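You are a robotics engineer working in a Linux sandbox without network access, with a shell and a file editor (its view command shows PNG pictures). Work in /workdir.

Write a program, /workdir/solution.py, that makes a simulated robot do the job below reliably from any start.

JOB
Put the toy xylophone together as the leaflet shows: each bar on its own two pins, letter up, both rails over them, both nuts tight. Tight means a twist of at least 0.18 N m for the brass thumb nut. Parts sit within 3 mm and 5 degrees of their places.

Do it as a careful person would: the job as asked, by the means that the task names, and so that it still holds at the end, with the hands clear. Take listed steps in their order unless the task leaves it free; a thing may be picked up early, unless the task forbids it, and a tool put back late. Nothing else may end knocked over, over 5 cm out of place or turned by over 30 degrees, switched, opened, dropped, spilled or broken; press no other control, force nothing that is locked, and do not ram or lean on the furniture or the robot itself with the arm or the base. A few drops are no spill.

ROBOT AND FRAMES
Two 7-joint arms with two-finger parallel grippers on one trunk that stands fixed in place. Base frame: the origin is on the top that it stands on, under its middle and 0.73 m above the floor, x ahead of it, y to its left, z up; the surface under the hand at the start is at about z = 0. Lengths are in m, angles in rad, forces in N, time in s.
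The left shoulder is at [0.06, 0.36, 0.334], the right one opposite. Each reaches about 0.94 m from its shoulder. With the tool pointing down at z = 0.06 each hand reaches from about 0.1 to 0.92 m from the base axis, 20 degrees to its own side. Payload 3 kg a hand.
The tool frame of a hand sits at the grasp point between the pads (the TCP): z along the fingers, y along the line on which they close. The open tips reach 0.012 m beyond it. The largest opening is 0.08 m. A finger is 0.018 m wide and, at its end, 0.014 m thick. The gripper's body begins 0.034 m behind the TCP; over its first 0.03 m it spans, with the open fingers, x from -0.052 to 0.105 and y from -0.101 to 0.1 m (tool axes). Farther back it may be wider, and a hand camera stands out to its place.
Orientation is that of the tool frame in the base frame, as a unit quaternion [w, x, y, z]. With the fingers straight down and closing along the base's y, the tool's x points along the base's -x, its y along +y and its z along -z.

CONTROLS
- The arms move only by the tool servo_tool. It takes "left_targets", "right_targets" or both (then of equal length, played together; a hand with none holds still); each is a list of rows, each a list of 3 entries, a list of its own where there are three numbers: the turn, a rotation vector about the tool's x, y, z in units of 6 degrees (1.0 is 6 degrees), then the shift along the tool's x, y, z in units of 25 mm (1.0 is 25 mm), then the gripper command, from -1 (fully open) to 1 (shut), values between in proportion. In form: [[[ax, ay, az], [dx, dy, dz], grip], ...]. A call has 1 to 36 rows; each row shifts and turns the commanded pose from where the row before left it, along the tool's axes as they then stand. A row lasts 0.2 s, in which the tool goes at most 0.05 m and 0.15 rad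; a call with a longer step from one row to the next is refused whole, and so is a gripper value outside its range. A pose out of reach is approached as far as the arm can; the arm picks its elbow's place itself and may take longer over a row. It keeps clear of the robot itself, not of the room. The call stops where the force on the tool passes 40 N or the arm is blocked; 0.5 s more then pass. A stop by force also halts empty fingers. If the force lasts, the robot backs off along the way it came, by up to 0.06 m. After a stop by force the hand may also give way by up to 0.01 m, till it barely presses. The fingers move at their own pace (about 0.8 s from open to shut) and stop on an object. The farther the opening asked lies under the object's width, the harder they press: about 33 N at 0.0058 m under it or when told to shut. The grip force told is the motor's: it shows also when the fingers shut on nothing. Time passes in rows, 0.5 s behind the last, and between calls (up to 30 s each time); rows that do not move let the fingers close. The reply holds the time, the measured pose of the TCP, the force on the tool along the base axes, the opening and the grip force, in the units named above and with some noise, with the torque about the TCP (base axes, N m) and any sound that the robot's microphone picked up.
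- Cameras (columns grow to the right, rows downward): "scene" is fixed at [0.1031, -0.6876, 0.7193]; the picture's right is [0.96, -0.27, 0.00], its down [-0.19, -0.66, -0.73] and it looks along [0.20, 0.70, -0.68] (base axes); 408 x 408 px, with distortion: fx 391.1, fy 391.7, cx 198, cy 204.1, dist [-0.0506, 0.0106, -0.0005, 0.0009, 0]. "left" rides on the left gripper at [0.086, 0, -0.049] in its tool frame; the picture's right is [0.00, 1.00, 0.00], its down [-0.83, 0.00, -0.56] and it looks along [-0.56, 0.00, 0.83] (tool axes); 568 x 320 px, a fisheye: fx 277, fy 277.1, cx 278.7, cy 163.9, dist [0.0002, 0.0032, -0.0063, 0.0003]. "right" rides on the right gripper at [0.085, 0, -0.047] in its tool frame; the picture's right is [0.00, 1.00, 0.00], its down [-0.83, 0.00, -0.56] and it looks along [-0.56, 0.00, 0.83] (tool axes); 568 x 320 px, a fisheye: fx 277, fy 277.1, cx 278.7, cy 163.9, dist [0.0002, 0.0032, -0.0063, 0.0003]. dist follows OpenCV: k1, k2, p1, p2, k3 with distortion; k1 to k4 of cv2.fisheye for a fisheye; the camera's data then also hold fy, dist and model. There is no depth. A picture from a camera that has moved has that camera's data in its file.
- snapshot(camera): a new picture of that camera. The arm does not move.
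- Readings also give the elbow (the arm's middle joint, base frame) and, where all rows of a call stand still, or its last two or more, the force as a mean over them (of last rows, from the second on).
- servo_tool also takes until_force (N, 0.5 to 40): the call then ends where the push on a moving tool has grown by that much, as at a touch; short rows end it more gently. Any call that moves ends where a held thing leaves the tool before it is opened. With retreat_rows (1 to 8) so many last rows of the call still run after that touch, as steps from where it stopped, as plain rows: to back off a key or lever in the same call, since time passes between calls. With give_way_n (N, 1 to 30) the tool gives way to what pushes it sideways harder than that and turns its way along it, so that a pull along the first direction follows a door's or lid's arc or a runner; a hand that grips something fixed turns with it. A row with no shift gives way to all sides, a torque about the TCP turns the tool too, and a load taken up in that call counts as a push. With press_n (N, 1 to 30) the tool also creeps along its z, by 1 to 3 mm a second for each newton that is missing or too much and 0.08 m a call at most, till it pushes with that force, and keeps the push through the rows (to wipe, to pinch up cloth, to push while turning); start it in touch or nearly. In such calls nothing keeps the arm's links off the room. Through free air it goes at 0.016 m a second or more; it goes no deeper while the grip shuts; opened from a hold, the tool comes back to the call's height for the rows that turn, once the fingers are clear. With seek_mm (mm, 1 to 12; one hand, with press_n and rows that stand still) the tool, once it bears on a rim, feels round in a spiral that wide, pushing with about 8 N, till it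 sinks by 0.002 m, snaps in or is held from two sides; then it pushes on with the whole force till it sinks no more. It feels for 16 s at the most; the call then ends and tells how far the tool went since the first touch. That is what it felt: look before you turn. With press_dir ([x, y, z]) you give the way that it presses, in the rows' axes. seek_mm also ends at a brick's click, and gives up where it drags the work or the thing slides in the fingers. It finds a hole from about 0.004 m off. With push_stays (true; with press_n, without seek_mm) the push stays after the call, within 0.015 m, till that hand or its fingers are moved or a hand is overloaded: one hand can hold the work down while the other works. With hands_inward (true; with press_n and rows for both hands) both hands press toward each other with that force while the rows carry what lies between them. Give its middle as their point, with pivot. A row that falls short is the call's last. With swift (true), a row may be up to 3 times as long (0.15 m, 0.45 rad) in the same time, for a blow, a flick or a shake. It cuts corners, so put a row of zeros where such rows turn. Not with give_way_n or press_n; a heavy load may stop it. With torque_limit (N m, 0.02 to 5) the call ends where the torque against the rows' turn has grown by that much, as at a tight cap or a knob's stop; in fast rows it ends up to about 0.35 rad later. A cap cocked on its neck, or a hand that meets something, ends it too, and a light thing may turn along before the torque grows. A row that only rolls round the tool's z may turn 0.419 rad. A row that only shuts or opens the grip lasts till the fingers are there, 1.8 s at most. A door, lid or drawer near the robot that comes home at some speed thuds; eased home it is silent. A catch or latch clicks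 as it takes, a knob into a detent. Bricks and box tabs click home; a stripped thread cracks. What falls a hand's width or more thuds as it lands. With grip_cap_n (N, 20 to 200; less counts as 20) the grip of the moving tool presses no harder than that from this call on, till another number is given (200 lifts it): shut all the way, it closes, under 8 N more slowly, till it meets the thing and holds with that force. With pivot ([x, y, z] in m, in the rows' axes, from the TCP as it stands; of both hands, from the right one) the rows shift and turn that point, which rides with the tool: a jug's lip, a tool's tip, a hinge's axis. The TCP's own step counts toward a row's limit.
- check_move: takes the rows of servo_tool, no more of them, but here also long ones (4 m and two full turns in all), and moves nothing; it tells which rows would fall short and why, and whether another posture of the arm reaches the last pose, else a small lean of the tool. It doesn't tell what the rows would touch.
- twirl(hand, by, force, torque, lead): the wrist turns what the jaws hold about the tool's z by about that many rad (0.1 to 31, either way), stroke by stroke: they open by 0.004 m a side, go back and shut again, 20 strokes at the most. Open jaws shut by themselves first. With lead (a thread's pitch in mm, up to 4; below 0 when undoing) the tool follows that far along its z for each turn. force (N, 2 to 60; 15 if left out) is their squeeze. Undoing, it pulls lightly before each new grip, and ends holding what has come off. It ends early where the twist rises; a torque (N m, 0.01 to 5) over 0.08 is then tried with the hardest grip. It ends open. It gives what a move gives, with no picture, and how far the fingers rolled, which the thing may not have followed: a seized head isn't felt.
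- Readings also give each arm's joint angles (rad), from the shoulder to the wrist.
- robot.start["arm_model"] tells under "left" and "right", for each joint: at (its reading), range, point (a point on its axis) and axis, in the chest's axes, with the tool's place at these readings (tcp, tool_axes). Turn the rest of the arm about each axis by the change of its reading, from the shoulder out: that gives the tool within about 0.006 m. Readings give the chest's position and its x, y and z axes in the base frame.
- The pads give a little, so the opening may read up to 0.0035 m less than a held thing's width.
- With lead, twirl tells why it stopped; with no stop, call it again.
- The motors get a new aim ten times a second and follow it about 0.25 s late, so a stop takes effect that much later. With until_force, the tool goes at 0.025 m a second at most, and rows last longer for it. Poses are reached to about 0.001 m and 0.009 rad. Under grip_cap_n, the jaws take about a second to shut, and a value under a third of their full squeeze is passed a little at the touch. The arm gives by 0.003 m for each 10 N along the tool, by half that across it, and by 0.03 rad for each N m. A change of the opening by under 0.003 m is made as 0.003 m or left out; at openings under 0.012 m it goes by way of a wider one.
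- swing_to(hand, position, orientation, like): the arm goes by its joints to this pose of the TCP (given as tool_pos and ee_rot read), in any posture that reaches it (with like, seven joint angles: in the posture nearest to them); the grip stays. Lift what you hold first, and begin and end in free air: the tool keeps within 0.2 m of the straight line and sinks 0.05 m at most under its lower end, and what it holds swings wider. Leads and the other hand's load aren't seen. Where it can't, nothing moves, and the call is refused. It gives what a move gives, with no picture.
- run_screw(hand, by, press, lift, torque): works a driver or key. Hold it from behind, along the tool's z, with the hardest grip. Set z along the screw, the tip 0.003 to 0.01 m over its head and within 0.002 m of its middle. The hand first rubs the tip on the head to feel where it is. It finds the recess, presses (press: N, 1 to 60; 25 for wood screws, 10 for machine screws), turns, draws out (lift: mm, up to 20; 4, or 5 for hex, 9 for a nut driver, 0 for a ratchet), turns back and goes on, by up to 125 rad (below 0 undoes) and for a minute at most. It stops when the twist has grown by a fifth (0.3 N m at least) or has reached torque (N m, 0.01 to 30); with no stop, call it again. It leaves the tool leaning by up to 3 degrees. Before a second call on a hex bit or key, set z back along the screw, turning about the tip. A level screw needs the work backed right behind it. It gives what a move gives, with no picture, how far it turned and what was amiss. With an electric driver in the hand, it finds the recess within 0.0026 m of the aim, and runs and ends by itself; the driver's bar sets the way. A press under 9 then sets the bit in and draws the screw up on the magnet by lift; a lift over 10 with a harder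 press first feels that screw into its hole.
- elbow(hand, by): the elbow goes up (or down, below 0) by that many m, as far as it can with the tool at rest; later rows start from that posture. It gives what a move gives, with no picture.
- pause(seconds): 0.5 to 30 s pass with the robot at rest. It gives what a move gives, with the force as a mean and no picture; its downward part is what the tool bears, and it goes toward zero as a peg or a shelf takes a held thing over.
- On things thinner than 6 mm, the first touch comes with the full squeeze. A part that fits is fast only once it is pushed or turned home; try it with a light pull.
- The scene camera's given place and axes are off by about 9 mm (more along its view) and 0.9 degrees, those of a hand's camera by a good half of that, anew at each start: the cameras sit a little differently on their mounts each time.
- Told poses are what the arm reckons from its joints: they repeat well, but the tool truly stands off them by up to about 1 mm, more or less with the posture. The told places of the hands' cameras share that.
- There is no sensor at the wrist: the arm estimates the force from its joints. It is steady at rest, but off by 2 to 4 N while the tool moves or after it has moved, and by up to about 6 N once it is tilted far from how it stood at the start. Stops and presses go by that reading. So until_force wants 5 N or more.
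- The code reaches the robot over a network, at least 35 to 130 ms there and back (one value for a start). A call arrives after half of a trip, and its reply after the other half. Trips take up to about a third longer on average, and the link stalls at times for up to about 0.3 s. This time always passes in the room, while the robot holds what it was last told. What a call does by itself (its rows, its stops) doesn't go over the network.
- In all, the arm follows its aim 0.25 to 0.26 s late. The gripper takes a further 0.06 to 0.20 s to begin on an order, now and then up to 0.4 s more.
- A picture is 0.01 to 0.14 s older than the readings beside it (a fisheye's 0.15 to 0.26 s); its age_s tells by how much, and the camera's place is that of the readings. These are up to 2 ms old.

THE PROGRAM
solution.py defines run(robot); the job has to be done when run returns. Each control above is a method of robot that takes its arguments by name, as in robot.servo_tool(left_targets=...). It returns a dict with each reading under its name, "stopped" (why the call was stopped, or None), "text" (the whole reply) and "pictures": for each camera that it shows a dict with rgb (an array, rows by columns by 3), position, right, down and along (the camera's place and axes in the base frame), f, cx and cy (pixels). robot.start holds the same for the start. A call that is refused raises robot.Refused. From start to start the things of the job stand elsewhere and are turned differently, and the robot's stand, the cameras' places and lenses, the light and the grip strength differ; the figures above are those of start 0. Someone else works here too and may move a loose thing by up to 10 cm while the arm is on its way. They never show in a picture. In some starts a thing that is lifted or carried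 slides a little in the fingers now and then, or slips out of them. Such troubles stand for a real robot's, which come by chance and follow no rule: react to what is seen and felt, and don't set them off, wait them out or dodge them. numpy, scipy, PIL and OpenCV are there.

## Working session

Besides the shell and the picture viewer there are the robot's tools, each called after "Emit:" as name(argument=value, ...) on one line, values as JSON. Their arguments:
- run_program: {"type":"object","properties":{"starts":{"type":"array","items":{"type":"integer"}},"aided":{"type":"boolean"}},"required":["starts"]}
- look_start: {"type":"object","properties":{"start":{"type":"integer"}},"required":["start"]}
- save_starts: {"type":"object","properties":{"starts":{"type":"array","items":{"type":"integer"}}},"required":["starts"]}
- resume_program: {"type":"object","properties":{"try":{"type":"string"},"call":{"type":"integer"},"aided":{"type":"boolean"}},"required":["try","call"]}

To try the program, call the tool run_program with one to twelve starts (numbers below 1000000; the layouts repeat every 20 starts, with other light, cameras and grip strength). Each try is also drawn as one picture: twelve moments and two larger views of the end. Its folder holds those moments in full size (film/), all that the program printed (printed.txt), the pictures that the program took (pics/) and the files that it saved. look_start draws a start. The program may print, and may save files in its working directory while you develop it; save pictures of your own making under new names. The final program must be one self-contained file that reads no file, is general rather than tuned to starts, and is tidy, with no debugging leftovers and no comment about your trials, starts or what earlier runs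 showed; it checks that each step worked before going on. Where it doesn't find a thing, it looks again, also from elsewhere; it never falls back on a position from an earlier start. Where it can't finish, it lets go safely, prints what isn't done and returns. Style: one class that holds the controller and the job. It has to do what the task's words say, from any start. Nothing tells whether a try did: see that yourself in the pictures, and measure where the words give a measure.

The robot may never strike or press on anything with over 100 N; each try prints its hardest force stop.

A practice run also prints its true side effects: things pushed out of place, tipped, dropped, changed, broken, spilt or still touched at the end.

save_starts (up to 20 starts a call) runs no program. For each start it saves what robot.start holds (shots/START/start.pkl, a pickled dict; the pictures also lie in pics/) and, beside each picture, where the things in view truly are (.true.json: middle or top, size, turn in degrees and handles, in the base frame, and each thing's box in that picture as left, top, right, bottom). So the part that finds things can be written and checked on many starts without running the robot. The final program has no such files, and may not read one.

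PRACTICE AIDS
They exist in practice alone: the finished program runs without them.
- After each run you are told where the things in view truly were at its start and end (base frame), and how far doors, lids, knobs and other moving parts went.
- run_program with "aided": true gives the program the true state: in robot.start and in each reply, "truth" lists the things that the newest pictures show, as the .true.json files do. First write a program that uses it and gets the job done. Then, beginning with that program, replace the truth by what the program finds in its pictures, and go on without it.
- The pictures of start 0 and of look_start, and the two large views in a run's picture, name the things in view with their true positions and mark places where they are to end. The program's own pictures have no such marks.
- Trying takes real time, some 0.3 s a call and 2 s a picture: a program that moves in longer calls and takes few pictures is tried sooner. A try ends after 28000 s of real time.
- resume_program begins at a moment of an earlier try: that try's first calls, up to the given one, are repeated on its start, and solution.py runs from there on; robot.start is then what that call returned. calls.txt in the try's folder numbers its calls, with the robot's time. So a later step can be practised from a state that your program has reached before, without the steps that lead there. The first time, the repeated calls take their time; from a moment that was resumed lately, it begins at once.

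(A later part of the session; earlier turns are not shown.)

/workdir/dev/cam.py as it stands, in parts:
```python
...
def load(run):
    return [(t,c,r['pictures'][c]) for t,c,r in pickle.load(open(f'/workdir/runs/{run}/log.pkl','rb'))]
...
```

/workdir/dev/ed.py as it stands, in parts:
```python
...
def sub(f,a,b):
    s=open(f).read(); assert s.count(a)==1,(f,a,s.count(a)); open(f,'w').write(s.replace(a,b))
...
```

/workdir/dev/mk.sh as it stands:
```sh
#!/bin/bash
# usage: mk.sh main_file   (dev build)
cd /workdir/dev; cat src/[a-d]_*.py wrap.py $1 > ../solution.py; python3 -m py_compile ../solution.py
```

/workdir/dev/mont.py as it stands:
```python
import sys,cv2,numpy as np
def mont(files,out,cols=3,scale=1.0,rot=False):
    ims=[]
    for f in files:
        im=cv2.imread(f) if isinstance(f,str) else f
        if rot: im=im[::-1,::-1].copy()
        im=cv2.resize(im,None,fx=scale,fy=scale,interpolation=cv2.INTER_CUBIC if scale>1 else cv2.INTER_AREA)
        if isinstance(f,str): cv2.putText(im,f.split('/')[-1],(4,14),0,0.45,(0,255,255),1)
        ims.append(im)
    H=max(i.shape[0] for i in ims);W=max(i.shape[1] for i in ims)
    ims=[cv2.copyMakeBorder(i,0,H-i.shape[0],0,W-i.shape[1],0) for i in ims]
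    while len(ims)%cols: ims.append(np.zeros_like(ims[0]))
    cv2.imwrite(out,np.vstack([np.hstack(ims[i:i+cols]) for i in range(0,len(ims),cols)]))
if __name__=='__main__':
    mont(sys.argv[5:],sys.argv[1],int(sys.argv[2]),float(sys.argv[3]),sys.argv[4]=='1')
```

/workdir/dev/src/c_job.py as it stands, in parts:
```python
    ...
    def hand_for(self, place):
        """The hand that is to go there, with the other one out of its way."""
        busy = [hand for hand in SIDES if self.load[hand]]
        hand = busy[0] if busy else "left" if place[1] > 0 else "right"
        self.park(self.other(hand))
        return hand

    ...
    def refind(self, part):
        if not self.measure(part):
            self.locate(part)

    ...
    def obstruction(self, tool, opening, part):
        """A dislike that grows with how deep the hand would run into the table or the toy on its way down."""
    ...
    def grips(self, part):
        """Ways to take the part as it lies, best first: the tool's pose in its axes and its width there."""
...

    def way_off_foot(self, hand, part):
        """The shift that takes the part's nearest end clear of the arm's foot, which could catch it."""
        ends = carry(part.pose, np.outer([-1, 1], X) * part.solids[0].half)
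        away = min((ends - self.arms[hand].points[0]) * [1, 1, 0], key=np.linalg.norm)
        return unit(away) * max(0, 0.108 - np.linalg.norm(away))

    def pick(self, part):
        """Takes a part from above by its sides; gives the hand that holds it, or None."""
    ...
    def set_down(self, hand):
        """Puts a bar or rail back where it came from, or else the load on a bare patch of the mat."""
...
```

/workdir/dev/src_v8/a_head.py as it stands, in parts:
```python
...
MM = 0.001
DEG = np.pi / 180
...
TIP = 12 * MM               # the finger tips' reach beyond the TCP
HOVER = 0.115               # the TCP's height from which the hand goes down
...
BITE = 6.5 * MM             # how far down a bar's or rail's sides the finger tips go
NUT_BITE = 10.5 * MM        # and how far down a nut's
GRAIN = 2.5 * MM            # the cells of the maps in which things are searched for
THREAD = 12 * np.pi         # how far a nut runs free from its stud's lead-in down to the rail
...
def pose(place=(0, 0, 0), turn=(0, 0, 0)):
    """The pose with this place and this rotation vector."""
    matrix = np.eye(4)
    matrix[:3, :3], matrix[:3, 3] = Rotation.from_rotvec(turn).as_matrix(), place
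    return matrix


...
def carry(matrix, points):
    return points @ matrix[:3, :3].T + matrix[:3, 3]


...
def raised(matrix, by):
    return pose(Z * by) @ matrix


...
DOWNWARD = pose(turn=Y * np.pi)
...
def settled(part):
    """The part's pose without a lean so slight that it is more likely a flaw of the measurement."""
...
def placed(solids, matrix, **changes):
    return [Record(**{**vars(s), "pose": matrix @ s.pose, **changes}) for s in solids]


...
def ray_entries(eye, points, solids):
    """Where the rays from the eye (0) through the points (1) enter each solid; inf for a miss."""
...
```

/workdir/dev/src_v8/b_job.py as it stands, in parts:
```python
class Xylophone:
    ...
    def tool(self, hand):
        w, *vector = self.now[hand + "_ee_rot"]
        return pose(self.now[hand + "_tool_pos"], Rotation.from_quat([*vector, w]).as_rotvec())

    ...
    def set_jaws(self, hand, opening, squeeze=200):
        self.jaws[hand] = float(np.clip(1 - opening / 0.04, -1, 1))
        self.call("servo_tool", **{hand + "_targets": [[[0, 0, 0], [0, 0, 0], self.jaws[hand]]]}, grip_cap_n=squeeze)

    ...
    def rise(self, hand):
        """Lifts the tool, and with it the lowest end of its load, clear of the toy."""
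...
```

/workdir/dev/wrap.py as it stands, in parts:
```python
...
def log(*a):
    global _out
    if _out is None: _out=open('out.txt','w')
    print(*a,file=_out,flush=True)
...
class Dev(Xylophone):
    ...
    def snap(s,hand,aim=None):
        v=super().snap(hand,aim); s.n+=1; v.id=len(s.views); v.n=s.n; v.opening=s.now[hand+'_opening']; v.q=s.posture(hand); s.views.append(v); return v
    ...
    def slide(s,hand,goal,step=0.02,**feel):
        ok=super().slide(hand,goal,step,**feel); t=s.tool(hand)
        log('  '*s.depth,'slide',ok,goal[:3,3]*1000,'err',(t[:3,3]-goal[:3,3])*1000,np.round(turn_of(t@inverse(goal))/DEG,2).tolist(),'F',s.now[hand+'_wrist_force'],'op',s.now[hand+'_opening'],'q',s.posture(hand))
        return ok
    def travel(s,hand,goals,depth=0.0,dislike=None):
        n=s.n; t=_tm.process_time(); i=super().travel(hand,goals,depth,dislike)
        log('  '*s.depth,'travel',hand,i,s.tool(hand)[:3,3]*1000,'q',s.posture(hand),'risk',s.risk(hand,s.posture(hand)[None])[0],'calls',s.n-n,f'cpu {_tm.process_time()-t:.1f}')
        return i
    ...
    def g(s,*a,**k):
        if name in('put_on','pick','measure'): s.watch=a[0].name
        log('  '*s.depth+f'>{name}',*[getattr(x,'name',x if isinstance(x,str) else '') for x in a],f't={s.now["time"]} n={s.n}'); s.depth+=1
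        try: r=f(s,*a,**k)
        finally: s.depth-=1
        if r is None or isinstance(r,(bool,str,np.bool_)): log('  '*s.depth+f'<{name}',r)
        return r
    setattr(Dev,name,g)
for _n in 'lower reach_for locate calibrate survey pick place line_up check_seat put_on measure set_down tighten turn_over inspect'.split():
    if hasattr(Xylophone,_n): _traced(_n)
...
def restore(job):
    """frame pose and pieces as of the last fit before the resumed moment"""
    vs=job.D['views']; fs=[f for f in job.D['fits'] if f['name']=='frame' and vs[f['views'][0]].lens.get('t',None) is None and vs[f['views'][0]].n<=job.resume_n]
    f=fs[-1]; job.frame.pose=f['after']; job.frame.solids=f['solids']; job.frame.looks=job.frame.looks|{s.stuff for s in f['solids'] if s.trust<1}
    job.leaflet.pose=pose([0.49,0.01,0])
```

Emit:
run_program(starts=[101,41], aided=true)

```text
start 101: the program ran to its end; ended at 767 s after 527 calls; force stops 0; side effects: none; picture: runs/036_start101/film.png
truly, at the start (base frame, m): xylophone frame middle [0.264, 0.009, 0.035], turned -88.0 degrees; blue tone bar middle [0.242, 0.225, 0.021], turned -90.0 degrees; red tone bar middle [0.242, 0.275, 0.021], turned -90.0 degrees; pink tone bar middle [0.242, 0.325, 0.021], turned -90.0 degrees; yellow tone bar middle [0.242, 0.375, 0.021], turned -90.0 degrees; keeper rail middle [0.3, 0.425, 0.021], turned 0.0 degrees; green tone bar middle [0.229, -0.195, 0.021], turned -89.0 degrees; purple tone bar middle [0.23, -0.245, 0.021], turned -89.0 degrees; orange tone bar middle [0.231, -0.295, 0.021], turned -89.0 degrees; teal tone bar middle [0.232, -0.345, 0.021], turned -89.0 degrees; keeper rail middle [0.291, -0.393, 0.021], turned 1.0 degrees; brass thumb nut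 middle [0.405, 0.32, 0.017], turned 151.0 degrees; brass thumb nut middle [0.348, -0.301, 0.017], turned 15.0 degrees; xylophone leaflet middle [0.573, -0.001, 0.133], turned -91.0 degrees; pale parts board middle [0.284, -0.294, 0.01], turned -89.0 degrees; dark parts board middle [0.295, 0.325, 0.01], turned -90.0 degrees
truly, at the end (base frame, m): xylophone frame middle [0.264, 0.009, 0.035], turned -88.0 degrees; blue tone bar middle [0.266, -0.044, 0.036], turned -88.0 degrees; red tone bar middle [0.261, 0.129, 0.036], turned -88.0 degrees; pink tone bar middle [0.268, -0.11, 0.036], turned -88.0 degrees; yellow tone bar middle [0.263, 0.063, 0.036], turned -88.0 degrees; keeper rail middle [0.23, 0.007, 0.053], turned 95.0 degrees; green tone bar middle [0.264, 0.03, 0.036], turned -89.0 degrees; purple tone bar middle [0.266, -0.077, 0.036], turned -88.0 degrees; orange tone bar middle [0.262, 0.096, 0.036], turned -89.0 degrees; teal tone bar middle [0.265, -0.012, 0.036], turned -88.0 degrees; keeper rail middle [0.299, 0.011, 0.053], turned -91.0 degrees; brass thumb nut middle [0.405, 0.32, 0.017], turned 151.0 degrees; brass thumb nut middle [0.348, -0.301, 0.017], turned 15.0 degrees; xylophone leaflet middle [0.573, -0.001, 0.133], turned -91.0 degrees; pale parts board middle [0.284, -0.294, 0.01], turned -89.0 degrees; dark parts board middle [0.295, 0.325, 0.01], turned -90.0 degrees
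done: ['red', 'orange', 'yellow', 'green', 'teal', 'blue', 'purple', 'pink', 'keeper', 'keeper'] t 766.5 calls 527 pics 95 cpu 117 []

start 41: the program ran to its end; ended at 1114 s after 759 calls; force stops 0; side effects: none; picture: runs/036_start41/film.png
truly, at the start (base frame, m): xylophone frame middle [0.264, 0.009, 0.035], turned -88.0 degrees; blue tone bar middle [0.242, 0.225, 0.021], turned -90.0 degrees; red tone bar middle [0.242, 0.275, 0.021], turned -90.0 degrees; pink tone bar middle [0.242, 0.325, 0.021], turned -90.0 degrees; yellow tone bar middle [0.242, 0.375, 0.021], turned -90.0 degrees; keeper rail middle [0.3, 0.425, 0.021], turned 0.0 degrees; green tone bar middle [0.229, -0.195, 0.021], turned -89.0 degrees; purple tone bar middle [0.23, -0.245, 0.021], turned -89.0 degrees; orange tone bar middle [0.231, -0.295, 0.021], turned -89.0 degrees; teal tone bar middle [0.232, -0.345, 0.021], turned -89.0 degrees; keeper rail middle [0.291, -0.393, 0.021], turned 1.0 degrees; brass thumb nut middle [0.405, 0.32, 0.017], turned 151.0 degrees; brass thumb nut middle [0.348, -0.301, 0.017], turned 15.0 degrees; xylophone leaflet middle [0.573, -0.001, 0.133], turned -91.0 degrees; pale parts board middle [0.284, -0.294, 0.01], turned -89.0 degrees
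truly, at the end (base frame, m): xylophone frame middle [0.264, 0.009, 0.035], turned -88.0 degrees; blue tone bar middle [0.266, -0.044, 0.036], turned -88.0 degrees; red tone bar middle [0.26, 0.129, 0.036], turned -89.0 degrees; pink tone bar middle [0.342, 0.011, 0.012], turned -12.0 degrees; yellow tone bar middle [0.263, 0.063, 0.036], turned -88.0 degrees; keeper rail middle [0.3, 0.425, 0.021], turned 0.0 degrees; green tone bar middle [0.263, 0.03, 0.036], turned -87.0 degrees; purple tone bar middle [0.267, -0.078, 0.036], turned -88.0 degrees; orange tone bar middle [0.261, 0.096, 0.036], turned -88.0 degrees; teal tone bar middle [0.264, -0.012, 0.036], turned -88.0 degrees; keeper rail middle [0.291, -0.393, 0.021], turned 1.0 degrees; brass thumb nut middle [0.405, 0.32, 0.017], turned 151.0 degrees; brass thumb nut middle [0.348, -0.301, 0.017], turned 15.0 degrees; xylophone leaflet middle [0.573, -0.001, 0.133], turned -91.0 degrees; dark parts board middle [0.295, 0.325, 0.01], turned -90.0 degrees; pale parts board middle [0.284, -0.294, 0.01], turned -89.0 degrees
STOPPED the pink bar can't be brought to its place
done: ['red', 'orange', 'yellow', 'green', 'teal', 'blue', 'purple'] t 1114.3 calls 759 pics 166 cpu 157 []
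```

```bash
cd /workdir/dev; python3 sum2.py 036_start41 | tail -120 | cut -c1-200
```

```text
== 036_start41
 LOCATE-frame
45 red: pick placed
84 orange: pick placed
123 yellow: pick placed
162 green: pick placed
201 teal: pick placed
240 blue: pick placed
279 purple: pick placed
318 pink: pick (slip) M@367(0.78 z12 t90 e2) pick-FAIL M@406(0.86 z12 t90 e1) pick-FAIL M@445(0.89 z12 t90 e1) pick-FAIL M@484(0.90 z12 t90 e1) pick-FAIL M@523(0.89 z12 t90 e1) pick-FAIL M@562(0.84 z1
```

View /workdir/runs/036_start41/film.png

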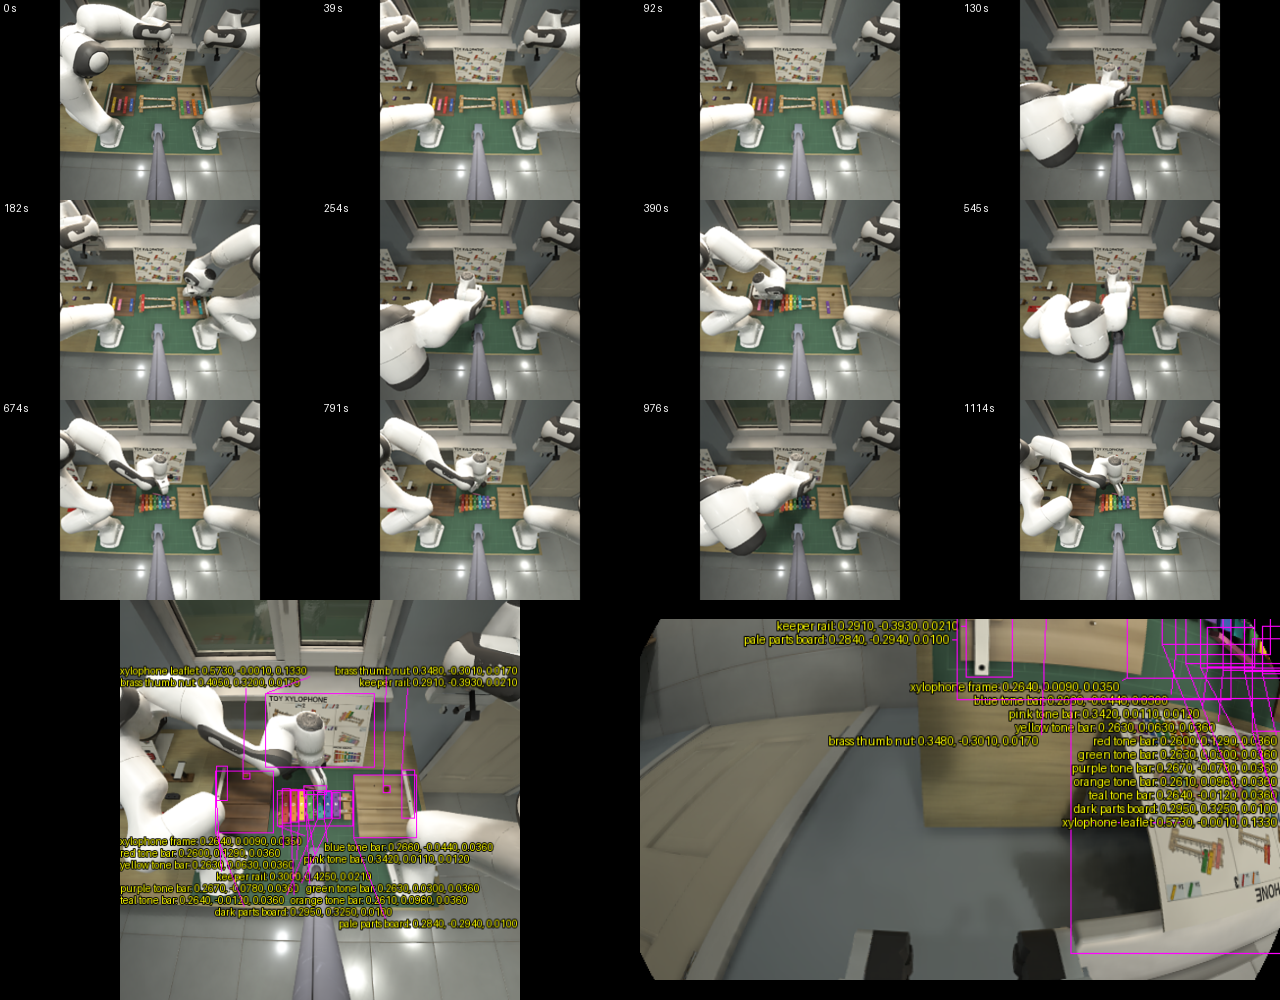

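```bash
cd /workdir/dev; grep -n "put_on pink" ../runs/036_start41/out.txt; awk '/>put_on pink/{f=1} f' ../runs/036_start41/out.txt | grep -v "fit#.* 0\.[0-4]" | cut -c1-230 | head -150
```

```text
319:>put_on pink bar t=478.6 n=339
>put_on pink bar t=478.6 n=339
  >pick pink bar t=478.6 n=339
    >reach_for pink bar t=478.6 n=339
       travel left 0 [294.9 314.4 114.7] q [-1.   0.2  1.4  2.7  2.6 -0.4  0.8] risk [1.1] calls 4 cpu 3.0
      TRUTH [('frame', [0.264, 0.009, 0.035], 0, -88.0), ('bar', [0.242, 0.325, 0.021], 0, -90.0)]
     slide True [242.6 325.1  65.1] err [-0.6 -0.2 -0.1] [-0.11, 0.06, 0.4] F [3.1, -0.5, 0.6] op 0.0383 q [-0.5  0.2  1.   2.9  2.4 -0.2  1.3]
      TRUTH [('frame', [0.264, 0.009, 0.035], 0, -88.0), ('bar', [0.242, 0.325, 0.021], 0, -90.0)]
     slide True [242.7 325.1  30.5] err [ 1.2 -0.3 -0.5] [0.0, 0.33, 0.31] F [0.0, -0.6, 1.7] op 0.0383 q [ 0.5  0.2  0.   2.9  2.3 -0.   1.3]
     slide True [243.9 324.9  72.5] err [-0.7  0.2 -0.7] [-0.11, -0.23, 0.34] F [1.4, -0.8, -0.7] op 0.0233 q [-0.5  0.1  0.9  2.9  2.6 -0.2  0.9]
     slide True [295.5 315.1 115. ] err [-0.3 -0.1  0.7] [-0.11, 0.23, 0.23] F [0.8, 0.4, 0.0] op 0.0233 q [-1.   0.2  1.3  2.7  2.7 -0.4  0.7]
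      TRUTH [('frame', [0.264, 0.009, 0.035], 0, -88.0), ('bar', [0.293, 0.315, 0.106], 0, -90.0)]
  <pick left
  >place left pink bar t=508.1 n=358
    >line_up left pink bar t=508.1 n=358
       STOP swing_to stopped (left hand): the held thing left the tool; the commanded pose is now the measured one
       NOTE stopped (left hand) the held thing left the tool; the commanded pose is now the measured one
       swing 0 tilt 5 5 0 rot 47 z 0.12 0.12 0.12 dev 0.00 [-0.9 -0.4  1.9  2.6  0.9  0.6 -0.7] [-0.  -0.1  0.1 -0.1 -0.1  0.1 -0.6] [327.9 -16.3 121.5] err 0.40
       travel left None [338.5  11.6 122.1] q [-0.9 -0.4  1.9  2.5  0.9  0.6 -0.9] risk [0.3] calls 7 cpu 1.1
    <line_up None
  <place False
  >measure pink bar t=518.5 n=365
     travel left 0 [333.   -3.7 150. ] q [-0.7 -0.6  1.7  2.5  0.9  0.8  1.4] risk [0.] calls 2 cpu 0.4
      TRUTH [('frame', [0.264, 0.009, 0.035], 0, -88.0), ('bar', [0.342, 0.011, 0.012], 90, -12.0)]
     travel left 8 [326.    3.4 150.3] q [-0.7 -0.6  1.7  2.5  0.9  0.8  0.7] risk [0.] calls 1 cpu 0.4
      TRUTH [('frame', [0.264, 0.009, 0.035], 0, -88.0), ('bar', [0.342, 0.011, 0.012], 90, -12.0)]
     travel left 8 [332.7  22.7 150.6] q [-0.7 -0.6  1.6  2.6  0.9  0.8 -0.9] risk [0.] calls 1 cpu 0.4
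      TRUTH [('frame', [0.264, 0.009, 0.035], 0, -88.0), ('bar', [0.342, 0.011, 0.012], 90, -12.0)]
     fit#135 v68 pink bar 0.61 [345.5  10.7  12.1] r[65.1 53.9 63.8] d [-1.5 -8.3 -3. ] r[19.1 -0.5  1.9] 
     fit#136 v68 pink bar 0.71 [343.3  11.   11.9] r[-74.2 -58.6  61.8] d [-1.7  8.  -4. ] r[-28.5  -0.5  -1.6] 
     fit#137 v68 pink bar 0.72 [344.8  10.8  11.9] r[68.4 56.6 62. ] d [-1.6 -8.9  0.9] r[-6.7 -0.1  1.7] 
     fit#142 v68 pink bar 0.70 [343.3  11.   11.9] r[-74.1 -58.7  61.8] d [ 1.9  8.  -4. ] r[-28.5  -0.5  -1.6] 
     fit#143 v68 pink bar 0.78 [343.6  10.9  11.8] r[73.7 60.9 59.4] d [ 1.9 -9.  -0.3] r[-0.2  0.   1.6] 
  <measure True
  >pick pink bar t=532.7 n=375
    >reach_for pink bar t=532.7 n=375
       travel left 0 [349.4  37.1 114.5] q [-0.8 -0.9  1.7  2.5  1.3  1.  -1.8] risk [0.1] calls 1 cpu 0.4
      TRUTH [('frame', [0.264, 0.009, 0.035], 0, -88.0), ('bar', [0.342, 0.011, 0.012], 90, -12.0)]
     slide True [348.6  37.1  64.8] err [0.1 0.2 0.1] [0.31, -0.08, 0.11] F [1.5, -0.1, 1.1] op 0.023 q [-0.9 -1.   1.9  2.5  1.4  0.9 -1.8]
      TRUTH [('frame', [0.264, 0.009, 0.035], 0, -88.0), ('bar', [0.342, 0.011, 0.012], 90, -12.0)]
     STOP servo_tool stopped in row 7 (left hand): the force on the tool changed by as much as was asked; the commanded pose now li
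     slide False [348.8  36.5  30.8] err [ 1.  -0.4 18.3] [-0.76, 0.29, 0.05] F [1.1, -1.2, 1.2] op 0.0231 q [-0.9 -0.9  2.   2.5  1.4  0.8 -1.8]
     slide True [349.8  36.1 115. ] err [-1.4 -0.5 -0.3] [0.56, -0.14, -0.0] F [1.2, -0.1, -2.5] op 0.023 q [-0.8 -0.8  1.7  2.5  1.2  0.9 -1.7]
  <pick None
  >measure pink bar t=546.8 n=384
     travel left 0 [337.7  -1.7 150.5] q [-0.7 -0.8  1.7  2.5  1.1  0.9  1.3] risk [0.] calls 2 cpu 0.4
      TRUTH [('frame', [0.264, 0.009, 0.035], 0, -88.0), ('bar', [0.342, 0.011, 0.012], 90, -12.0)]
     travel left 8 [330.4   5.4 150.4] q [-0.7 -0.8  1.6  2.5  1.1  0.9  0.6] risk [0.] calls 1 cpu 0.4
      TRUTH [('frame', [0.264, 0.009, 0.035], 0, -88.0), ('bar', [0.342, 0.011, 0.012], 90, -12.0)]
     travel left 8 [336.3  24.5 150.7] q [-0.7 -0.6  1.6  2.5  0.9  0.8 -0.9] risk [0.1] calls 1 cpu 0.4
      TRUTH [('frame', [0.264, 0.009, 0.035], 0, -88.0), ('bar', [0.342, 0.011, 0.012], 90, -12.0)]
     fit#150 v73 pink bar 0.72 [345.1  10.4  12.3] r[66.7 54.8 63.7] d [-0.1 -8.3 -3.2] r[20.8 -0.6  2. ] 
     fit#151 v73 pink bar 0.86 [343.4  10.9  12.1] r[-74.4 -59.   61.5] d [-0.   7.9 -4.2] r[-28.9  -0.3  -1.6] 
     fit#152 v73 pink bar 0.83 [344.5  10.6  12.2] r[69.5 57.2 62.2] d [-0.  -8.9  0.8] r[-5.6  0.   2. ] 
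     fit#156 v73 pink bar 0.72 [345.1  10.5  12.3] r[66.7 54.8 63.6] d [-1.9 -8.3 -3.2] r[20.8 -0.6  2. ] 
     fit#157 v73 pink bar 0.86 [343.4  10.9  12.1] r[-74.4 -59.   61.6] d [-1.8  7.9 -4.2] r[-28.9  -0.3  -1.5] 
     fit#158 v73 pink bar 0.86 [343.4  10.9  12.1] r[74.5 61.3 59.3] d [-1.8 -9.  -0.3] r[ 0.7 -0.1  1.7] 
     fit#162 v73 pink bar 0.72 [345.1  10.4  12.3] r[66.7 54.8 63.7] d [ 1.6 -8.3 -3.2] r[20.7 -0.6  2. ] 
     fit#163 v73 pink bar 0.86 [343.4  10.9  12.2] r[-74.4 -59.   61.5] d [ 1.7  7.9 -4.2] r[-28.9  -0.3  -1.6] 
     fit#164 v73 pink bar 0.83 [344.5  10.6  12.2] r[69.5 57.2 62.2] d [ 1.7 -8.9  0.8] r[-5.6  0.   2. ] 
  <measure True
  >pick pink bar t=561.9 n=394
    >reach_for pink bar t=561.9 n=394
       travel left 0 [351.1  45.4 114.6] q [-0.8 -1.   1.7  2.5  1.3  1.   1.3] risk [0.1] calls 2 cpu 0.2
      TRUTH [('frame', [0.264, 0.009, 0.035], 0, -88.0), ('bar', [0.342, 0.011, 0.012], 90, -12.0)]
     slide True [350.3  45.2  64.6] err [-0.3 -0.5  0.1] [-0.13, 0.17, 0.15] F [-0.4, 0.1, 1.9] op 0.023 q [-0.9 -1.   1.9  2.5  1.4  1.   1.3]
      TRUTH [('frame', [0.264, 0.009, 0.035], 0, -88.0), ('bar', [0.342, 0.011, 0.012], 90, -12.0)]
     fit#166 v77 pink bar 0.97 [343.1  11.   13.1] r[-64.1  77.5 -78.5] d [-0.1 -0.5 -0.2] r[-0. -0.  0.] 
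     STOP servo_tool stopped in row 6 (left hand): the force on the tool changed by as much as was asked; the commanded pose now li
     slide False [350.1  44.8  30.1] err [ 0.5  0.7 19.2] [-0.16, 0.0, 0.03] F [1.7, -0.3, 2.9] op 0.0227 q [-0.9 -0.9  2.   2.5  1.4  0.9  1.3]
     slide True [350.6  45.5 115. ] err [-1.  -0.3 -1.3] [0.07, -0.09, 0.09] F [0.3, 0.0, -1.3] op 0.023 q [-0.8 -0.9  1.7  2.5  1.2  0.9  1.4]
  <pick None
  >measure pink bar t=578.0 n=404
     travel left 0 [336.7  -2.5 150.3] q [-0.7 -0.5  1.7  2.5  0.8  0.7  1.5] risk [0.1] calls 1 cpu 0.4
      TRUTH [('frame', [0.264, 0.009, 0.035], 0, -88.0), ('bar', [0.342, 0.011, 0.012], 90, -12.0)]
     travel left 0 [329.1  17.3 150.6] q [-0.7 -0.5  1.6  2.6  0.8  0.7 -0.1] risk [0.1] calls 1 cpu 0.4
      TRUTH [('frame', [0.264, 0.009, 0.035], 0, -88.0), ('bar', [0.342, 0.011, 0.012], 90, -12.0)]
     travel left 8 [336.5  24.8 150.4] q [-0.7 -0.5  1.6  2.6  0.8  0.7 -0.8] risk [0.1] calls 1 cpu 0.4
      TRUTH [('frame', [0.264, 0.009, 0.035], 0, -88.0), ('bar', [0.342, 0.011, 0.012], 90, -12.0)]
     fit#171 v78 pink bar 0.67 [345.2  10.7  12. ] r[66.3 54.6 63.7] d [ 0.  -8.6 -3.4] r[20.3 -0.4  2.7] 
     fit#172 v78 pink bar 0.88 [343.3  11.   11.8] r[-74.1 -58.9  61.6] d [-0.   8.3 -4.2] r[-28.6  -0.9  -2.2] 
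     fit#177 v78 pink bar 0.67 [345.2  10.7  12. ] r[66.3 54.6 63.7] d [-1.2 -8.6 -3.4] r[20.3 -0.4  2.7] 
     fit#178 v78 pink bar 0.88 [343.3  11.   11.8] r[-74.2 -58.9  61.6] d [-1.2  8.3 -4.2] r[-28.7  -0.9  -2.2] 
     fit#183 v78 pink bar 0.67 [345.2  10.6  12. ] r[66.3 54.6 63.7] d [ 1.2 -8.6 -3.4] r[20.3 -0.4  2.7] 
     fit#184 v78 pink bar 0.88 [343.3  11.   11.8] r[-74.1 -58.9  61.6] d [ 1.2  8.3 -4.2] r[-28.7  -0.9  -2.2] 
  <measure True
  >pick pink bar t=588.8 n=413
    >reach_for pink bar t=588.8 n=413
       travel left 0 [343.3  11.7 114.5] q [-0.6  1.1  1.4  2.5 -1.4  1.2 -3.2] risk [0.1] calls 3 cpu 0.2
      TRUTH [('frame', [0.264, 0.009, 0.035], 0, -88.0), ('bar', [0.342, 0.011, 0.012], 90, -12.0)]
     slide True [343.1  11.8  65.1] err [ 0.3 -0.1 -0.1] [-0.17, -0.01, -0.19] F [-0.2, -0.8, 0.0] op 0.023 q [-0.6  1.2  1.3  2.4 -1.5  1.1 -3.1]
      TRUTH [('frame', [0.264, 0.009, 0.035], 0, -88.0), ('bar', [0.342, 0.011, 0.012], 90, -12.0)]
     STOP servo_tool stopped in row 6 (left hand): the force on the tool changed by as much as was asked; the commanded pose now li
     slide False [342.8  10.9  30.6] err [ 1.4  0.8 19.1] [-0.01, 0.14, 0.05] F [0.1, -0.6, 2.0] op 0.0229 q [-0.6  1.2  1.3  2.4 -1.5  1.1 -3.1]
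     slide True [344.2  11.7 115. ] err [-1.3  0.1 -0.3] [-0.09, -0.07, 0.0] F [0.0, -2.0, -2.4] op 0.023 q [-0.6  1.1  1.4  2.5 -1.4  1.1 -3.2]
  <pick None
  >measure pink bar t=606.0 n=424
     travel left 8 [349.   -2.  150.8] q [-0.6  0.6  1.4  2.5 -0.9  0.8 -2.7] risk [0.1] calls 1 cpu 0.4
      TRUTH [('frame', [0.264, 0.009, 0.035], 0, -88.0), ('bar', [0.342, 0.011, 0.012], 90, -12.0)]
     travel left 0 [329.3  17.1 150.3] q [-0.7  0.7  1.5  2.5 -1.   0.8  1.1] risk [0.] calls 2 cpu 0.4
      TRUTH [('frame', [0.264, 0.009, 0.035], 0, -88.0), ('bar', [0.342, 0.011, 0.012], 90, -12.0)]
     travel left 8 [336.5  24.5 150.2] q [-0.7  0.7  1.5  2.5 -1.   0.8  0.4] risk [0.] calls 1 cpu 0.4
      TRUTH [('frame', [0.264, 0.009, 0.035], 0, -88.0), ('bar', [0.342, 0.011, 0.012], 90, -12.0)]
     fit#190 v83 pink bar 0.52 [340.6  12.2  21. ] r[38.6 33.7 73.2] d [ 0.9  2.1 -1.8] r[17.5 -0.1  0. ] 
     fit#193 v83 pink bar 0.52 [341.   11.5   9.4] r[-44.  -35.7  72.6] d [ 0.6 11.6 -4.2] r[ 7.4 -0.6 -1.4] 
     fit#196 v83 pink bar 0.51 [340.4  12.3  20.7] r[36.9 32.4 73.6] d [-0.1  2.1 -2.1] r[15.6 -0.  -0. ] 
     fit#198 v83 pink bar 0.89 [342.8  10.8  12.5] r[73.8 60.2 60.6] d [-0.8 -7.7 -4.7] r[29.3 -0.9  1.3] 
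     fit#199 v83 pink bar 0.51 [341.   11.5   9.4] r[-44.  -35.7  72.6] d [-0.4 11.6 -4.2] r[ 7.4 -0.6 -1.4] 
     fit#200 v83 pink bar 0.89 [342.8  10.8  12.4] r[74.  60.4 60.5] d [-0.8 -9.1 -0.3] r[-0.4 -0.5  1.4] 
     fit#204 v83 pink bar 0.89 [342.8  10.7  12.5] r[73.6 60.1 60.7] d [ 1.1 -7.7 -4.7] r[29.1 -0.9  1.3] 
     fit#205 v83 pink bar 0.51 [341.   11.5   9.4] r[-44.  -35.7  72.6] d [ 1.6 11.6 -4.2] r[ 7.4 -0.6 -1.4] 
     fit#206 v83 pink bar 0.89 [342.8  10.8  12.4] r[74.  60.4 60.5] d [ 1.1 -9.1 -0.3] r[-0.4 -0.5  1.4] 
  <measure True
  >pick pink bar t=621.0 n=434
    >reach_for pink bar t=621.0 n=434
       travel left 0 [351.5  53.2 115. ] q [-0.8  1.   1.4  2.5 -1.3  1.  -0.1] risk [0.1] calls 1 cpu 0.2
      TRUTH [('frame', [0.264, 0.009, 0.035], 0, -88.0), ('bar', [0.342, 0.011, 0.012], 90, -12.0)]
     slide True [351.6  52.9  65.5] err [-0.5  0.3 -0.2] [-0.01, -0.22, 0.15] F [0.3, -1.0, 1.2] op 0.023 q [-0.7  1.   1.3  2.5 -1.4  1.  -0.1]
      TRUTH [('frame', [0.264, 0.009, 0.035], 0, -88.0), ('bar', [0.342, 0.011, 0.012], 90, -12.0)]
     STOP servo_tool stopped in row 7 (left hand): the force on the tool changed by as much as was asked; the commanded pose now li
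     slide False [351.6  53.4  31. ] err [ 0.7 -0.9 17.6] [-0.32, -0.06, 0.13] F [-0.1, 0.1, 2.8] op 0.0229 q [-0.6  1.   1.2  2.5 -1.5  0.9 -0. ]
     slide True [352.3  52.5 115. ] err [-1.   1.   0.1] [0.48, -0.05, 0.0] F [0.0, -0.8, -1.8] op 0.023 q [-0.8  1.   1.4  2.5 -1.3  1.  -0.1]
  <pick None
  >measure pink bar t=634.4 n=443
     travel left 8 [349.4  -1.8 150.6] q [-0.6  0.6  1.4  2.5 -0.9  0.8 -2.7] risk [0.1] calls 2 cpu 0.4
      TRUTH [('frame', [0.264, 0.009, 0.035], 0, -88.0), ('bar', [0.342, 0.011, 0.012], 90, -12.0)]
     travel left 0 [329.3  18.  150.5] q [-0.7  0.5  1.5  2.6 -0.9  0.7  1.1] risk [0.1] calls 2 cpu 0.4
      TRUTH [('frame', [0.264, 0.009, 0.035], 0, -88.0), ('bar', [0.342, 0.011, 0.012], 90, -12.0)]
     travel left 8 [336.3  25.3 150.2] q [-0.7  0.5  1.5  2.6 -0.8  0.7  0.3] risk [0.1] calls 1 cpu 0.4
      TRUTH [('frame', [0.264, 0.009, 0.035], 0, -88.0), ('bar', [0.342, 0.011, 0.012], 90, -12.0)]
     fit#217 v88 pink bar 0.50 [340.9   9.9  21.8] r[44.  35.1 72.4] d [-2.1  2.1 -0.5] r[22.3 -1.9  0.9] 
     fit#219 v88 pink bar 0.89 [343.   10.9  12.2] r[73.5 59.9 60.8] d [-0.5 -7.7 -4.7] r[29.  -0.8  1.3] 
     fit#221 v88 pink bar 0.86 [343.   10.9  12.1] r[73.8 60.2 60.6] d [-0.5 -9.1 -0.2] r[-0.6 -0.4  1.4] 
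     fit#225 v88 pink bar 0.85 [343.1  10.9  12.3] r[73.3 59.7 60.9] d [ 1.1 -7.7 -4.6] r[28.7 -0.8  1.3] 
     fit#227 v88 pink bar 0.86 [343.   10.9  12.1] r[73.8 60.2 60.6] d [ 1.1 -9.1 -0.2] r[-0.6 -0.4  1.4] 
  <measure True
  >pick pink bar t=652.9 n=454
    >reach_for pink bar t=652.9 n=454
       travel left 0 [342.7  10.7 114.9] q [-0.4  0.4  1.2  2.5 -0.8  0.6 -0.3] risk [0.1] calls 1 cpu 0.2
      TRUTH [('frame', [0.264, 0.009, 0.035], 0, -88.0), ('bar', [0.342, 0.011, 0.012], 90, -12.0)]
     slide True [343.   11.1  65.2] err [ 0.9 -0.4  0.6] [-0.08, -0.06, 0.04] F [1.2, -1.0, 1.5] op 0.023 q [-0.2  0.5  0.9  2.5 -1.   0.5 -0.2]
      TRUTH [('frame', [0.264, 0.009, 0.035], 0, -88.0), ('bar', [0.342, 0.011, 0.012], 90, -12.0)]
     STOP servo_tool stopped in row 7 (left hand): the force on the tool changed by as much as was asked; the commanded pose now li
     slide False [342.9  10.8  30.5] err [ 1.4  0.1 19.1] [-0.63, 0.15, 0.06] F [1.1, -0.4, 2.8] op 0.023 q [-0.1  0.6  0.9  2.5 -1.   0.5 -0.2]
     slide True [344.3  10.9 115. ] err [-1.5 -0.7 -0. ] [0.47, -0.21, -0.0] F [0.3, -0.2, -1.3] op 0.023 q [-0.4  0.4  1.2  2.5 -0.7  0.6 -0.4]
  <pick None
  >measure pink bar t=667.3 n=463
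     travel left 8 [350.   -2.6 151. ] q [-0.5  0.5  1.4  2.5 -0.8  0.7 -2.8] risk [0.] calls 2 cpu 0.5
      TRUTH [('frame', [0.264, 0.009, 0.035], 0, -88.0), ('bar', [0.342, 0.011, 0.012], 90, -12.0)]
     travel left 0 [329.6  17.6 151.1] q [-0.7  0.5  1.5  2.6 -0.8  0.7  1. ] risk [0.1] calls 2 cpu 0.4
      TRUTH [('frame', [0.264, 0.009, 0.035], 0, -88.0), ('bar', [0.342, 0.011, 0.012], 90, -12.0)]
```

```bash
cd /workdir/dev; cat off.py; python3 - <<'P'
import pickle,cv2,numpy as np,sys
sys.path.insert(0,'/workdir')
D=pickle.load(open('/workdir/runs/036_start41/log.pkl','rb'))
V=D['views']
ims=[cv2.resize(V[i].lens['rgb'],None,fx=1.4,fy=1.4) for i in (68,69,70,72)]
cv2.imwrite('/tmp/a.png',np.vstack([np.hstack(ims[:2]),np.hstack(ims[2:])])[...,::-1])
P
```

```text
import sys,pickle,time,glob; sys.path.insert(0,'/workdir/dev')
import numpy as np
src=''.join(open(f).read() for f in sorted(glob.glob('/workdir/dev/src/[a-d]_*.py')))
exec(compile(src,'sol','exec'))
from mont import mont
np.set_printoptions(precision=2,suppress=True,linewidth=200)
class Fake:
    Refused=RuntimeError
    def __init__(s,start): s.start=start
def old_views(job,L):
    V=[]
    for tag,c,r in L[1:]:
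        job.now.update(r['state']); lens=r['pictures'][c]
        V.append(Record(tag=tag,hand=c,lens=lens,told=job.told_camera(lens),tool=job.tool(c),fingers=placed(finger_solids(0.08),job.tool(c))))
    return V
def draw(job,view,subjects,scale=2,reach=2):
    im=cv2.resize(view.lens['rgb'][...,::-1],None,fx=scale,fy=scale,interpolation=cv2.INTER_CUBIC)
    for s in subjects:
        e=job.edges(s,view,reach)
        if e:
            for u,k,o in zip(e.spots,e.strength,e.offsets):
                cv2.circle(im,tuple(((u+.5)*scale-.5).round().astype(int)),1 if scale>1.6 else 0,(0,255,0) if k>0 and abs(o)<1.2 else (0,0,255),-1)
    return im
def replay(run):
    D=pickle.load(open(f'/workdir/runs/{run}/log.pkl','rb')); job=Xylophone(Fake(D['start'])); job.D=D
    return job
def named(job,name): return [p for p in [job.frame,job.leaflet]+job.bars+job.rails+job.nuts if p.name==name][0]
def setup(job,k,after=True):
    f=job.D['fits'][k]; job.mount=dict(f['mount']); job.frame.pose=f['frame']
    job.frame.solids=make_frame().solids+[s for s in f['solids'] if s.trust<1]
    V=[job.D['views'][i] for i in f['views']]; job.load={h:None for h in SIDES}
    for v in V: v.fingers=placed(finger_solids(v.opening),v.tool)
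    if f['load']: p=named(job,f['load'][0]); p.in_hand=f['load'][1]; job.load[V[0].hand]=p
    s=named(job,f['name']); s.pose=f['after' if after else 'before']
    return s,V,f
def show(run,groups,scale=1.5,cols=2,out='/tmp/a.png'):
    job=replay(run); ims=[]
    for g in groups:
        im=None
        for k in np.atleast_1d(g):
            s,V,f=setup(job,k); v=V[0]
            if im is None: im=cv2.resize(v.lens['rgb'][...,::-1],None,fx=scale,fy=scale,interpolation=cv2.INTER_CUBIC); y=16
            e=job.edges(s,v,2)
            if e:
                for u,kk,o in zip(e.spots,e.strength,e.offsets): cv2.circle(im,tuple(((u+.5)*scale-.5).round().astype(int)),1,(0,255,0) if kk>0 and abs(o)<1.5 else (0,0,255),-1)
            cv2.putText(im,f"#{k} {s.name} {f['support']:.2f}",(4,y),0,0.5,(0,255,255),1); y+=16
        ims.append(im)
    mont(ims,out,cols,1)
```

View /tmp/a.png

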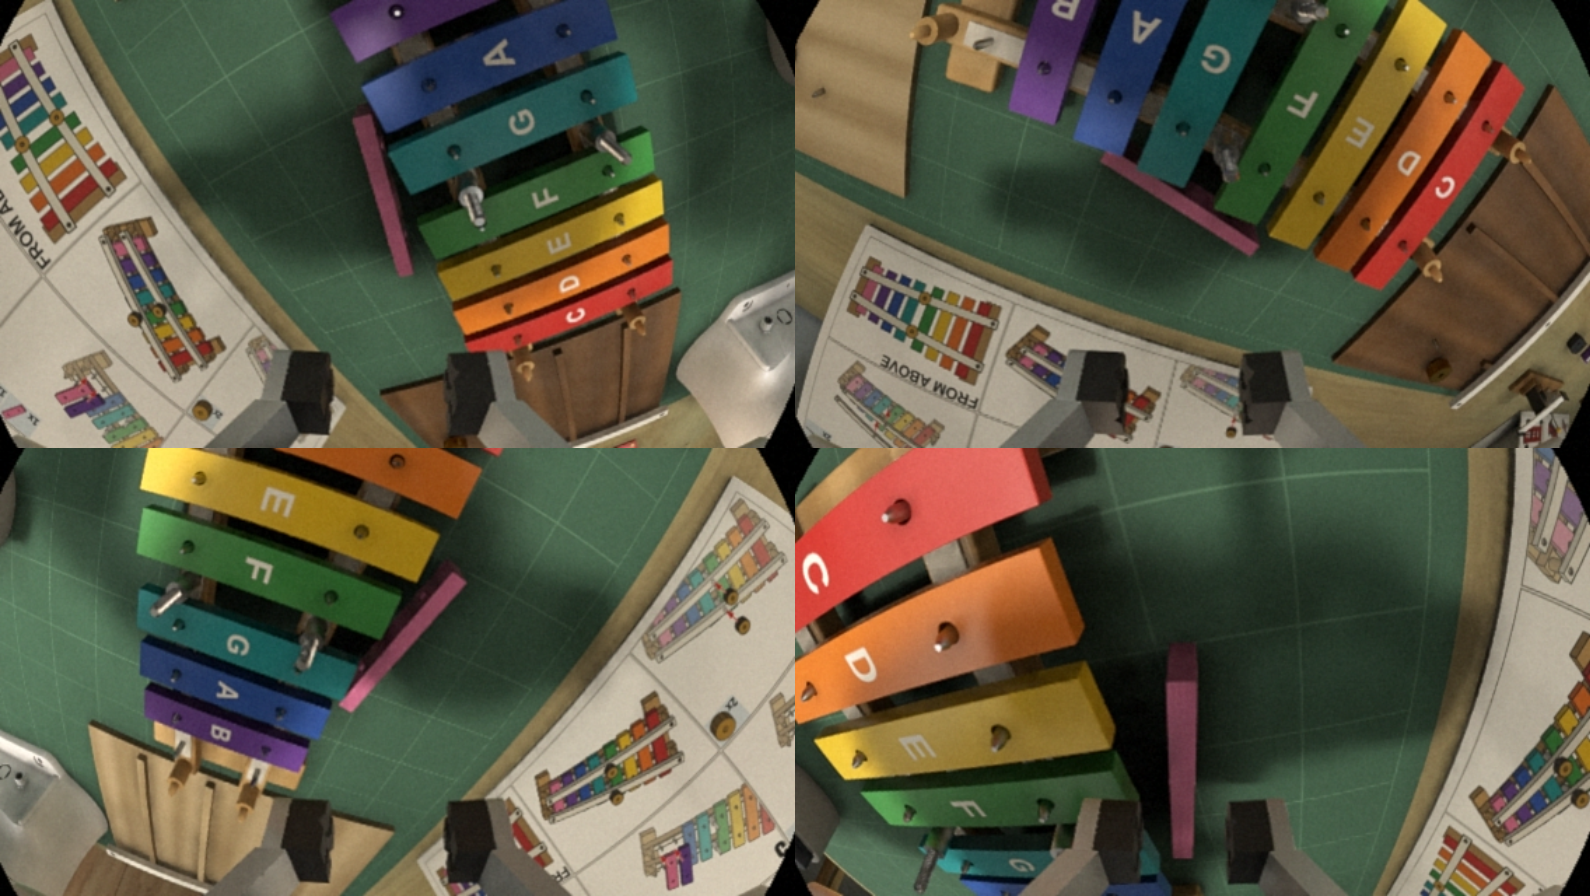

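```bash
cd /workdir/dev; for f in m9.py m10.py m11.py; do echo "## $f"; cat $f; done; sed -n 360,372p ../runs/036_start41/calls.txt | cut -c1-150; cat ed.py
```

```text
## m9.py
RESUME='027_start12'
def main(job):
    hand='left'; S=[s for s in job.D['swings'] if 435<s[0]<443]; S.pop(3)
    def rep(tag):
        job.snap(hand); t=job.tool(hand)
        r=min((x for x in job.robot.truth if 'rail' in x['name']),key=lambda x:np.linalg.norm(np.array(x['centre'])-t[:3,3]))
        f=[x['centre'] for x in job.robot.truth if 'frame' in x['name']]
        print(tag,(t[:3,3]*1000).round(),'pitch',round(np.degrees(np.arcsin(t[2,0])),1),'roll',round(np.degrees(np.arcsin(t[2,1])),1),r['centre'],r['tilt'],r['foot_top_z'],f,job.now[hand+'_opening'],job.now[hand+'_wrist_force'])
    rep('start')
    for n,h,q0,q,q1,l,room in S:
        for k in (1,2,3):
            ok=job.swing(hand,q0+(q1-q0)*k/3,0); rep(f'{n}.{k} {int(ok)}')
## m10.py
DROPS={'bar':1,'rail':2,'nut':2}
def main(job):
    rng=np.random.default_rng(int(abs(job.now['left_tool_pos'][0]*1e4+job.now['right_tool_pos'][1]*1e5))+SEED); count={}; go=job.go; line_up=job.line_up; armed=[False]
    def line_up2(hand,part):
        armed[0]=count.get(id(part),0)<DROPS[part.kind]
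        try: return line_up(hand,part)
        finally: armed[0]=False
    def go2(hand,posture,tries):
        part=job.load[hand]
        if not(armed[0] and part): return go(hand,posture,tries)
        stops=job.route(hand,posture,min(tries,2))
        if stops is None: return False
        P=np.vstack([job.posture(hand),stops]); u=rng.uniform(0.05,0.95)*len(stops); k=int(u)
        if not all(job.swing(hand,q) for q in [*stops[:k],P[k]+(P[k+1]-P[k])*(u-k)]): return False
        armed[0]=False; count[id(part)]=count.get(id(part),0)+1
        T=forward(job.arms[hand],P[k:k+2])[0]; t=job.tool(hand); d=unit((T[1,:3,3]-T[0,:3,3])*[1,1,0])@t[:3,:3]*rng.uniform(0.3,1.2)
        roll=rng.uniform(-1,1,3)*[1.2 if part.kind=='bar' else 0.6,0.4,0.3]*rng.choice([0.3,1])/1.1
        op=1-(part.width+0.006)/0.04
        job.call('servo_tool',**{hand+'_targets':[[list(roll),list(d*0.5),1.0],[list(roll),list(d),op],[list(roll),list(d*0.6),op],[[0,0,0],[0,0,0],op]]})
        job.set_jaws(hand,0); log('   DROPPED',part.name,job.tool(hand)[:3,3]*1000); return False
    job.go=go2; job.line_up=line_up2
    try: job.assemble()
    except (Unfinished, job.robot.Refused) as e: print('STOPPED',e); log('UNFINISHED',e)
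    job.clear_hands()
SEED=1
## m11.py
def main(job):
    D=_pk.load(open('/workdir/runs/030_start1/log.pkl','rb')); job.mount=D['mount']
    job.frame.pose=[f for f in D['fits'] if f['name']=='frame'][-1]['after']; job.leaflet.pose=D['leaflet']
    rail=job.rails[0]; rail.pose=D['fits'][793]['before']; job.watch='rail'
    def rep(tag,hand):
        job.snap(hand); t=job.tool(hand)
        r=min((x for x in job.robot.truth if 'rail' in x['name']),key=lambda x:np.linalg.norm(np.array(x['centre'])-t[:3,3]))
        print(tag,(t[:3,3]*1000).round(),r['centre'],r['tilt'],job.now[hand+'_wrist_force'],job.posture(hand))
    grips=job.grips
    job.grips=lambda p:[g for g in grips(p) if (p.pose@g.pose)[0,0]>0]
    hand,grip=job.reach_for(rail)
    print(hand,job.straddle(hand,rail,grip)); job.load[hand],rail.in_hand,rail.width=rail,inverse(grip.pose),grip.width
    job.set_jaws(hand,0); rep('shut',hand)
    for k in range(8):
        job.slide(hand,raised(job.tool(hand),0.011),step=0.012); rep(k,hand)
    job.robot.snapshot(camera='scene')
360 527.0 s swing_to
361 528.1 s pause
362 528.2 s snapshot
363 531.6 s swing_to
364 532.7 s pause
365 532.8 s snapshot
366 537.9 s swing_to
367 538.9 s servo_tool
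368 540.0 s pause
369 540.2 s snapshot
370 541.8 s servo_tool
371 542.9 s pause
372 543.0 s snapshot
A,B,C,D,E=['/workdir/dev/src/'+n for n in ('a_head.py','b_job.py','c_job.py','d_job.py','e_run.py')]
def sub(f,a,b):
    s=open(f).read(); assert s.count(a)==1,(f,a,s.count(a)); open(f,'w').write(s.replace(a,b))
def method(f,name,text):
    """replace a whole method"""
    import re
    s=open(f).read(); a=s.index(f'    def {name}('); m=re.search(r'\n\n(    (def |@|# ---)|\n|$)',s[a:]); b=a+m.start()+1 if m else len(s)
    open(f,'w').write(s[:a]+text.lstrip('\n')+s[b:])
```

```bash
cd /workdir/dev; python3 - <<'P'
from ed import *
sub(C,'''    def way_off_foot(self, hand, part):''','''    def rake(self, part):
        """Drags a part that the fingers can't get round into the open, with their shut tips on its top."""
        body, ways = placed(part.solids[:1], part.pose), []
        for along, heading in product(np.linspace(-0.8, 0.8, 7), np.arange(0, 360, 20) * DEG):
            way = pose(turn=Z * heading)[:3, 0]
            spot = carry(body[0].pose, X * along * body[0].half[0] * (part.kind != "nut"))
            spot[2] += 1 - ray_entries(spot + Z, spot[None], body).min()
            for turn, out in product((0, np.pi), (0, 7 * MM)):
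                start = pose(spot + out * way + TIP * Z, Z * (heading + turn)) @ DOWNWARD
                after = pose(RAKE * way) @ start
                blocked = 2 * self.obstruction(start, 0, part) + self.obstruction(raised(after, -BITE), 0.05, part)
                ways.append(Record(start=start, way=way, dislike=blocked + abs(along) + out / 0.01
                                   + 0.1 * self.obstruction(pose(RAKE * way) @ after, 0.08, part)))
        ways = sorted(ways, key=lambda way: way.dislike)[:16]
        hand = self.hand_for(part.pose[:3, 3])
        self.set_jaws(hand, 0)
        index = self.travel(hand, [way.start for way in ways], HOVER - ways[0].start[2, 3],
                            [way.dislike for way in ways])
        if index is not None and self.slide(hand, raised(ways[index].start, 0.02), step=0.012):
            self.slide(hand, raised(ways[index].start, -4 * MM), step=0.002, until_force=6)
            self.slide(hand, pose(RAKE * ways[index].way) @ self.tool(hand), step=0.004, press_n=6)
        self.rise(hand)
        self.set_jaws(hand, 0.04)

    def way_off_foot(self, hand, part):''')
sub(A,'''GRAIN = 2.5''','''RAKE = 35 * MM              # how far a part is dragged that lies too near to something
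GRAIN = 2.5''')
P
cat > m13.py <<'P'
RESUME='036_start41'
def main(job):
    job.resume_n=375; restore(job); job.leaflet.pose=job.D['leaflet']
    for b in job.bars[:7]: b.done=True; b.on_frame=b.seat
    bar=job.bars[7]; bar.pose=job.D['fits'][143]['after']; job.watch='pink'
    def rep(tag,w='pink'):
        job.snap('left'); print(tag,[(x['name'],x['centre'],x['tilt'],x['yaw']) for x in job.robot.truth if w in x['name'] or 'frame' in x['name']],job.now['time'])
    for k in range(3):
        rep('before'); bar.pose=settled(bar); print([round(g.dislike,1) for g in job.grips(bar)[:3]])
        job.rake(bar); job.refind(bar)
    rep('after')
    nut=job.nuts[0]; nut.pose=pose([0.405,0.32,0.017]); job.refind(nut); rep('nut','nut')
    h=job.pick(nut); job.set_down(h); 
    for k in range(3):
        job.refind(nut); rep('nut','nut'); job.rake(nut)
    job.refind(nut); rep('nut','nut')
P
sed -i "s/for _n in 'lower /for _n in 'rake lower /" wrap.py; ./mk.sh m13.py
```

```text
(no output)
```

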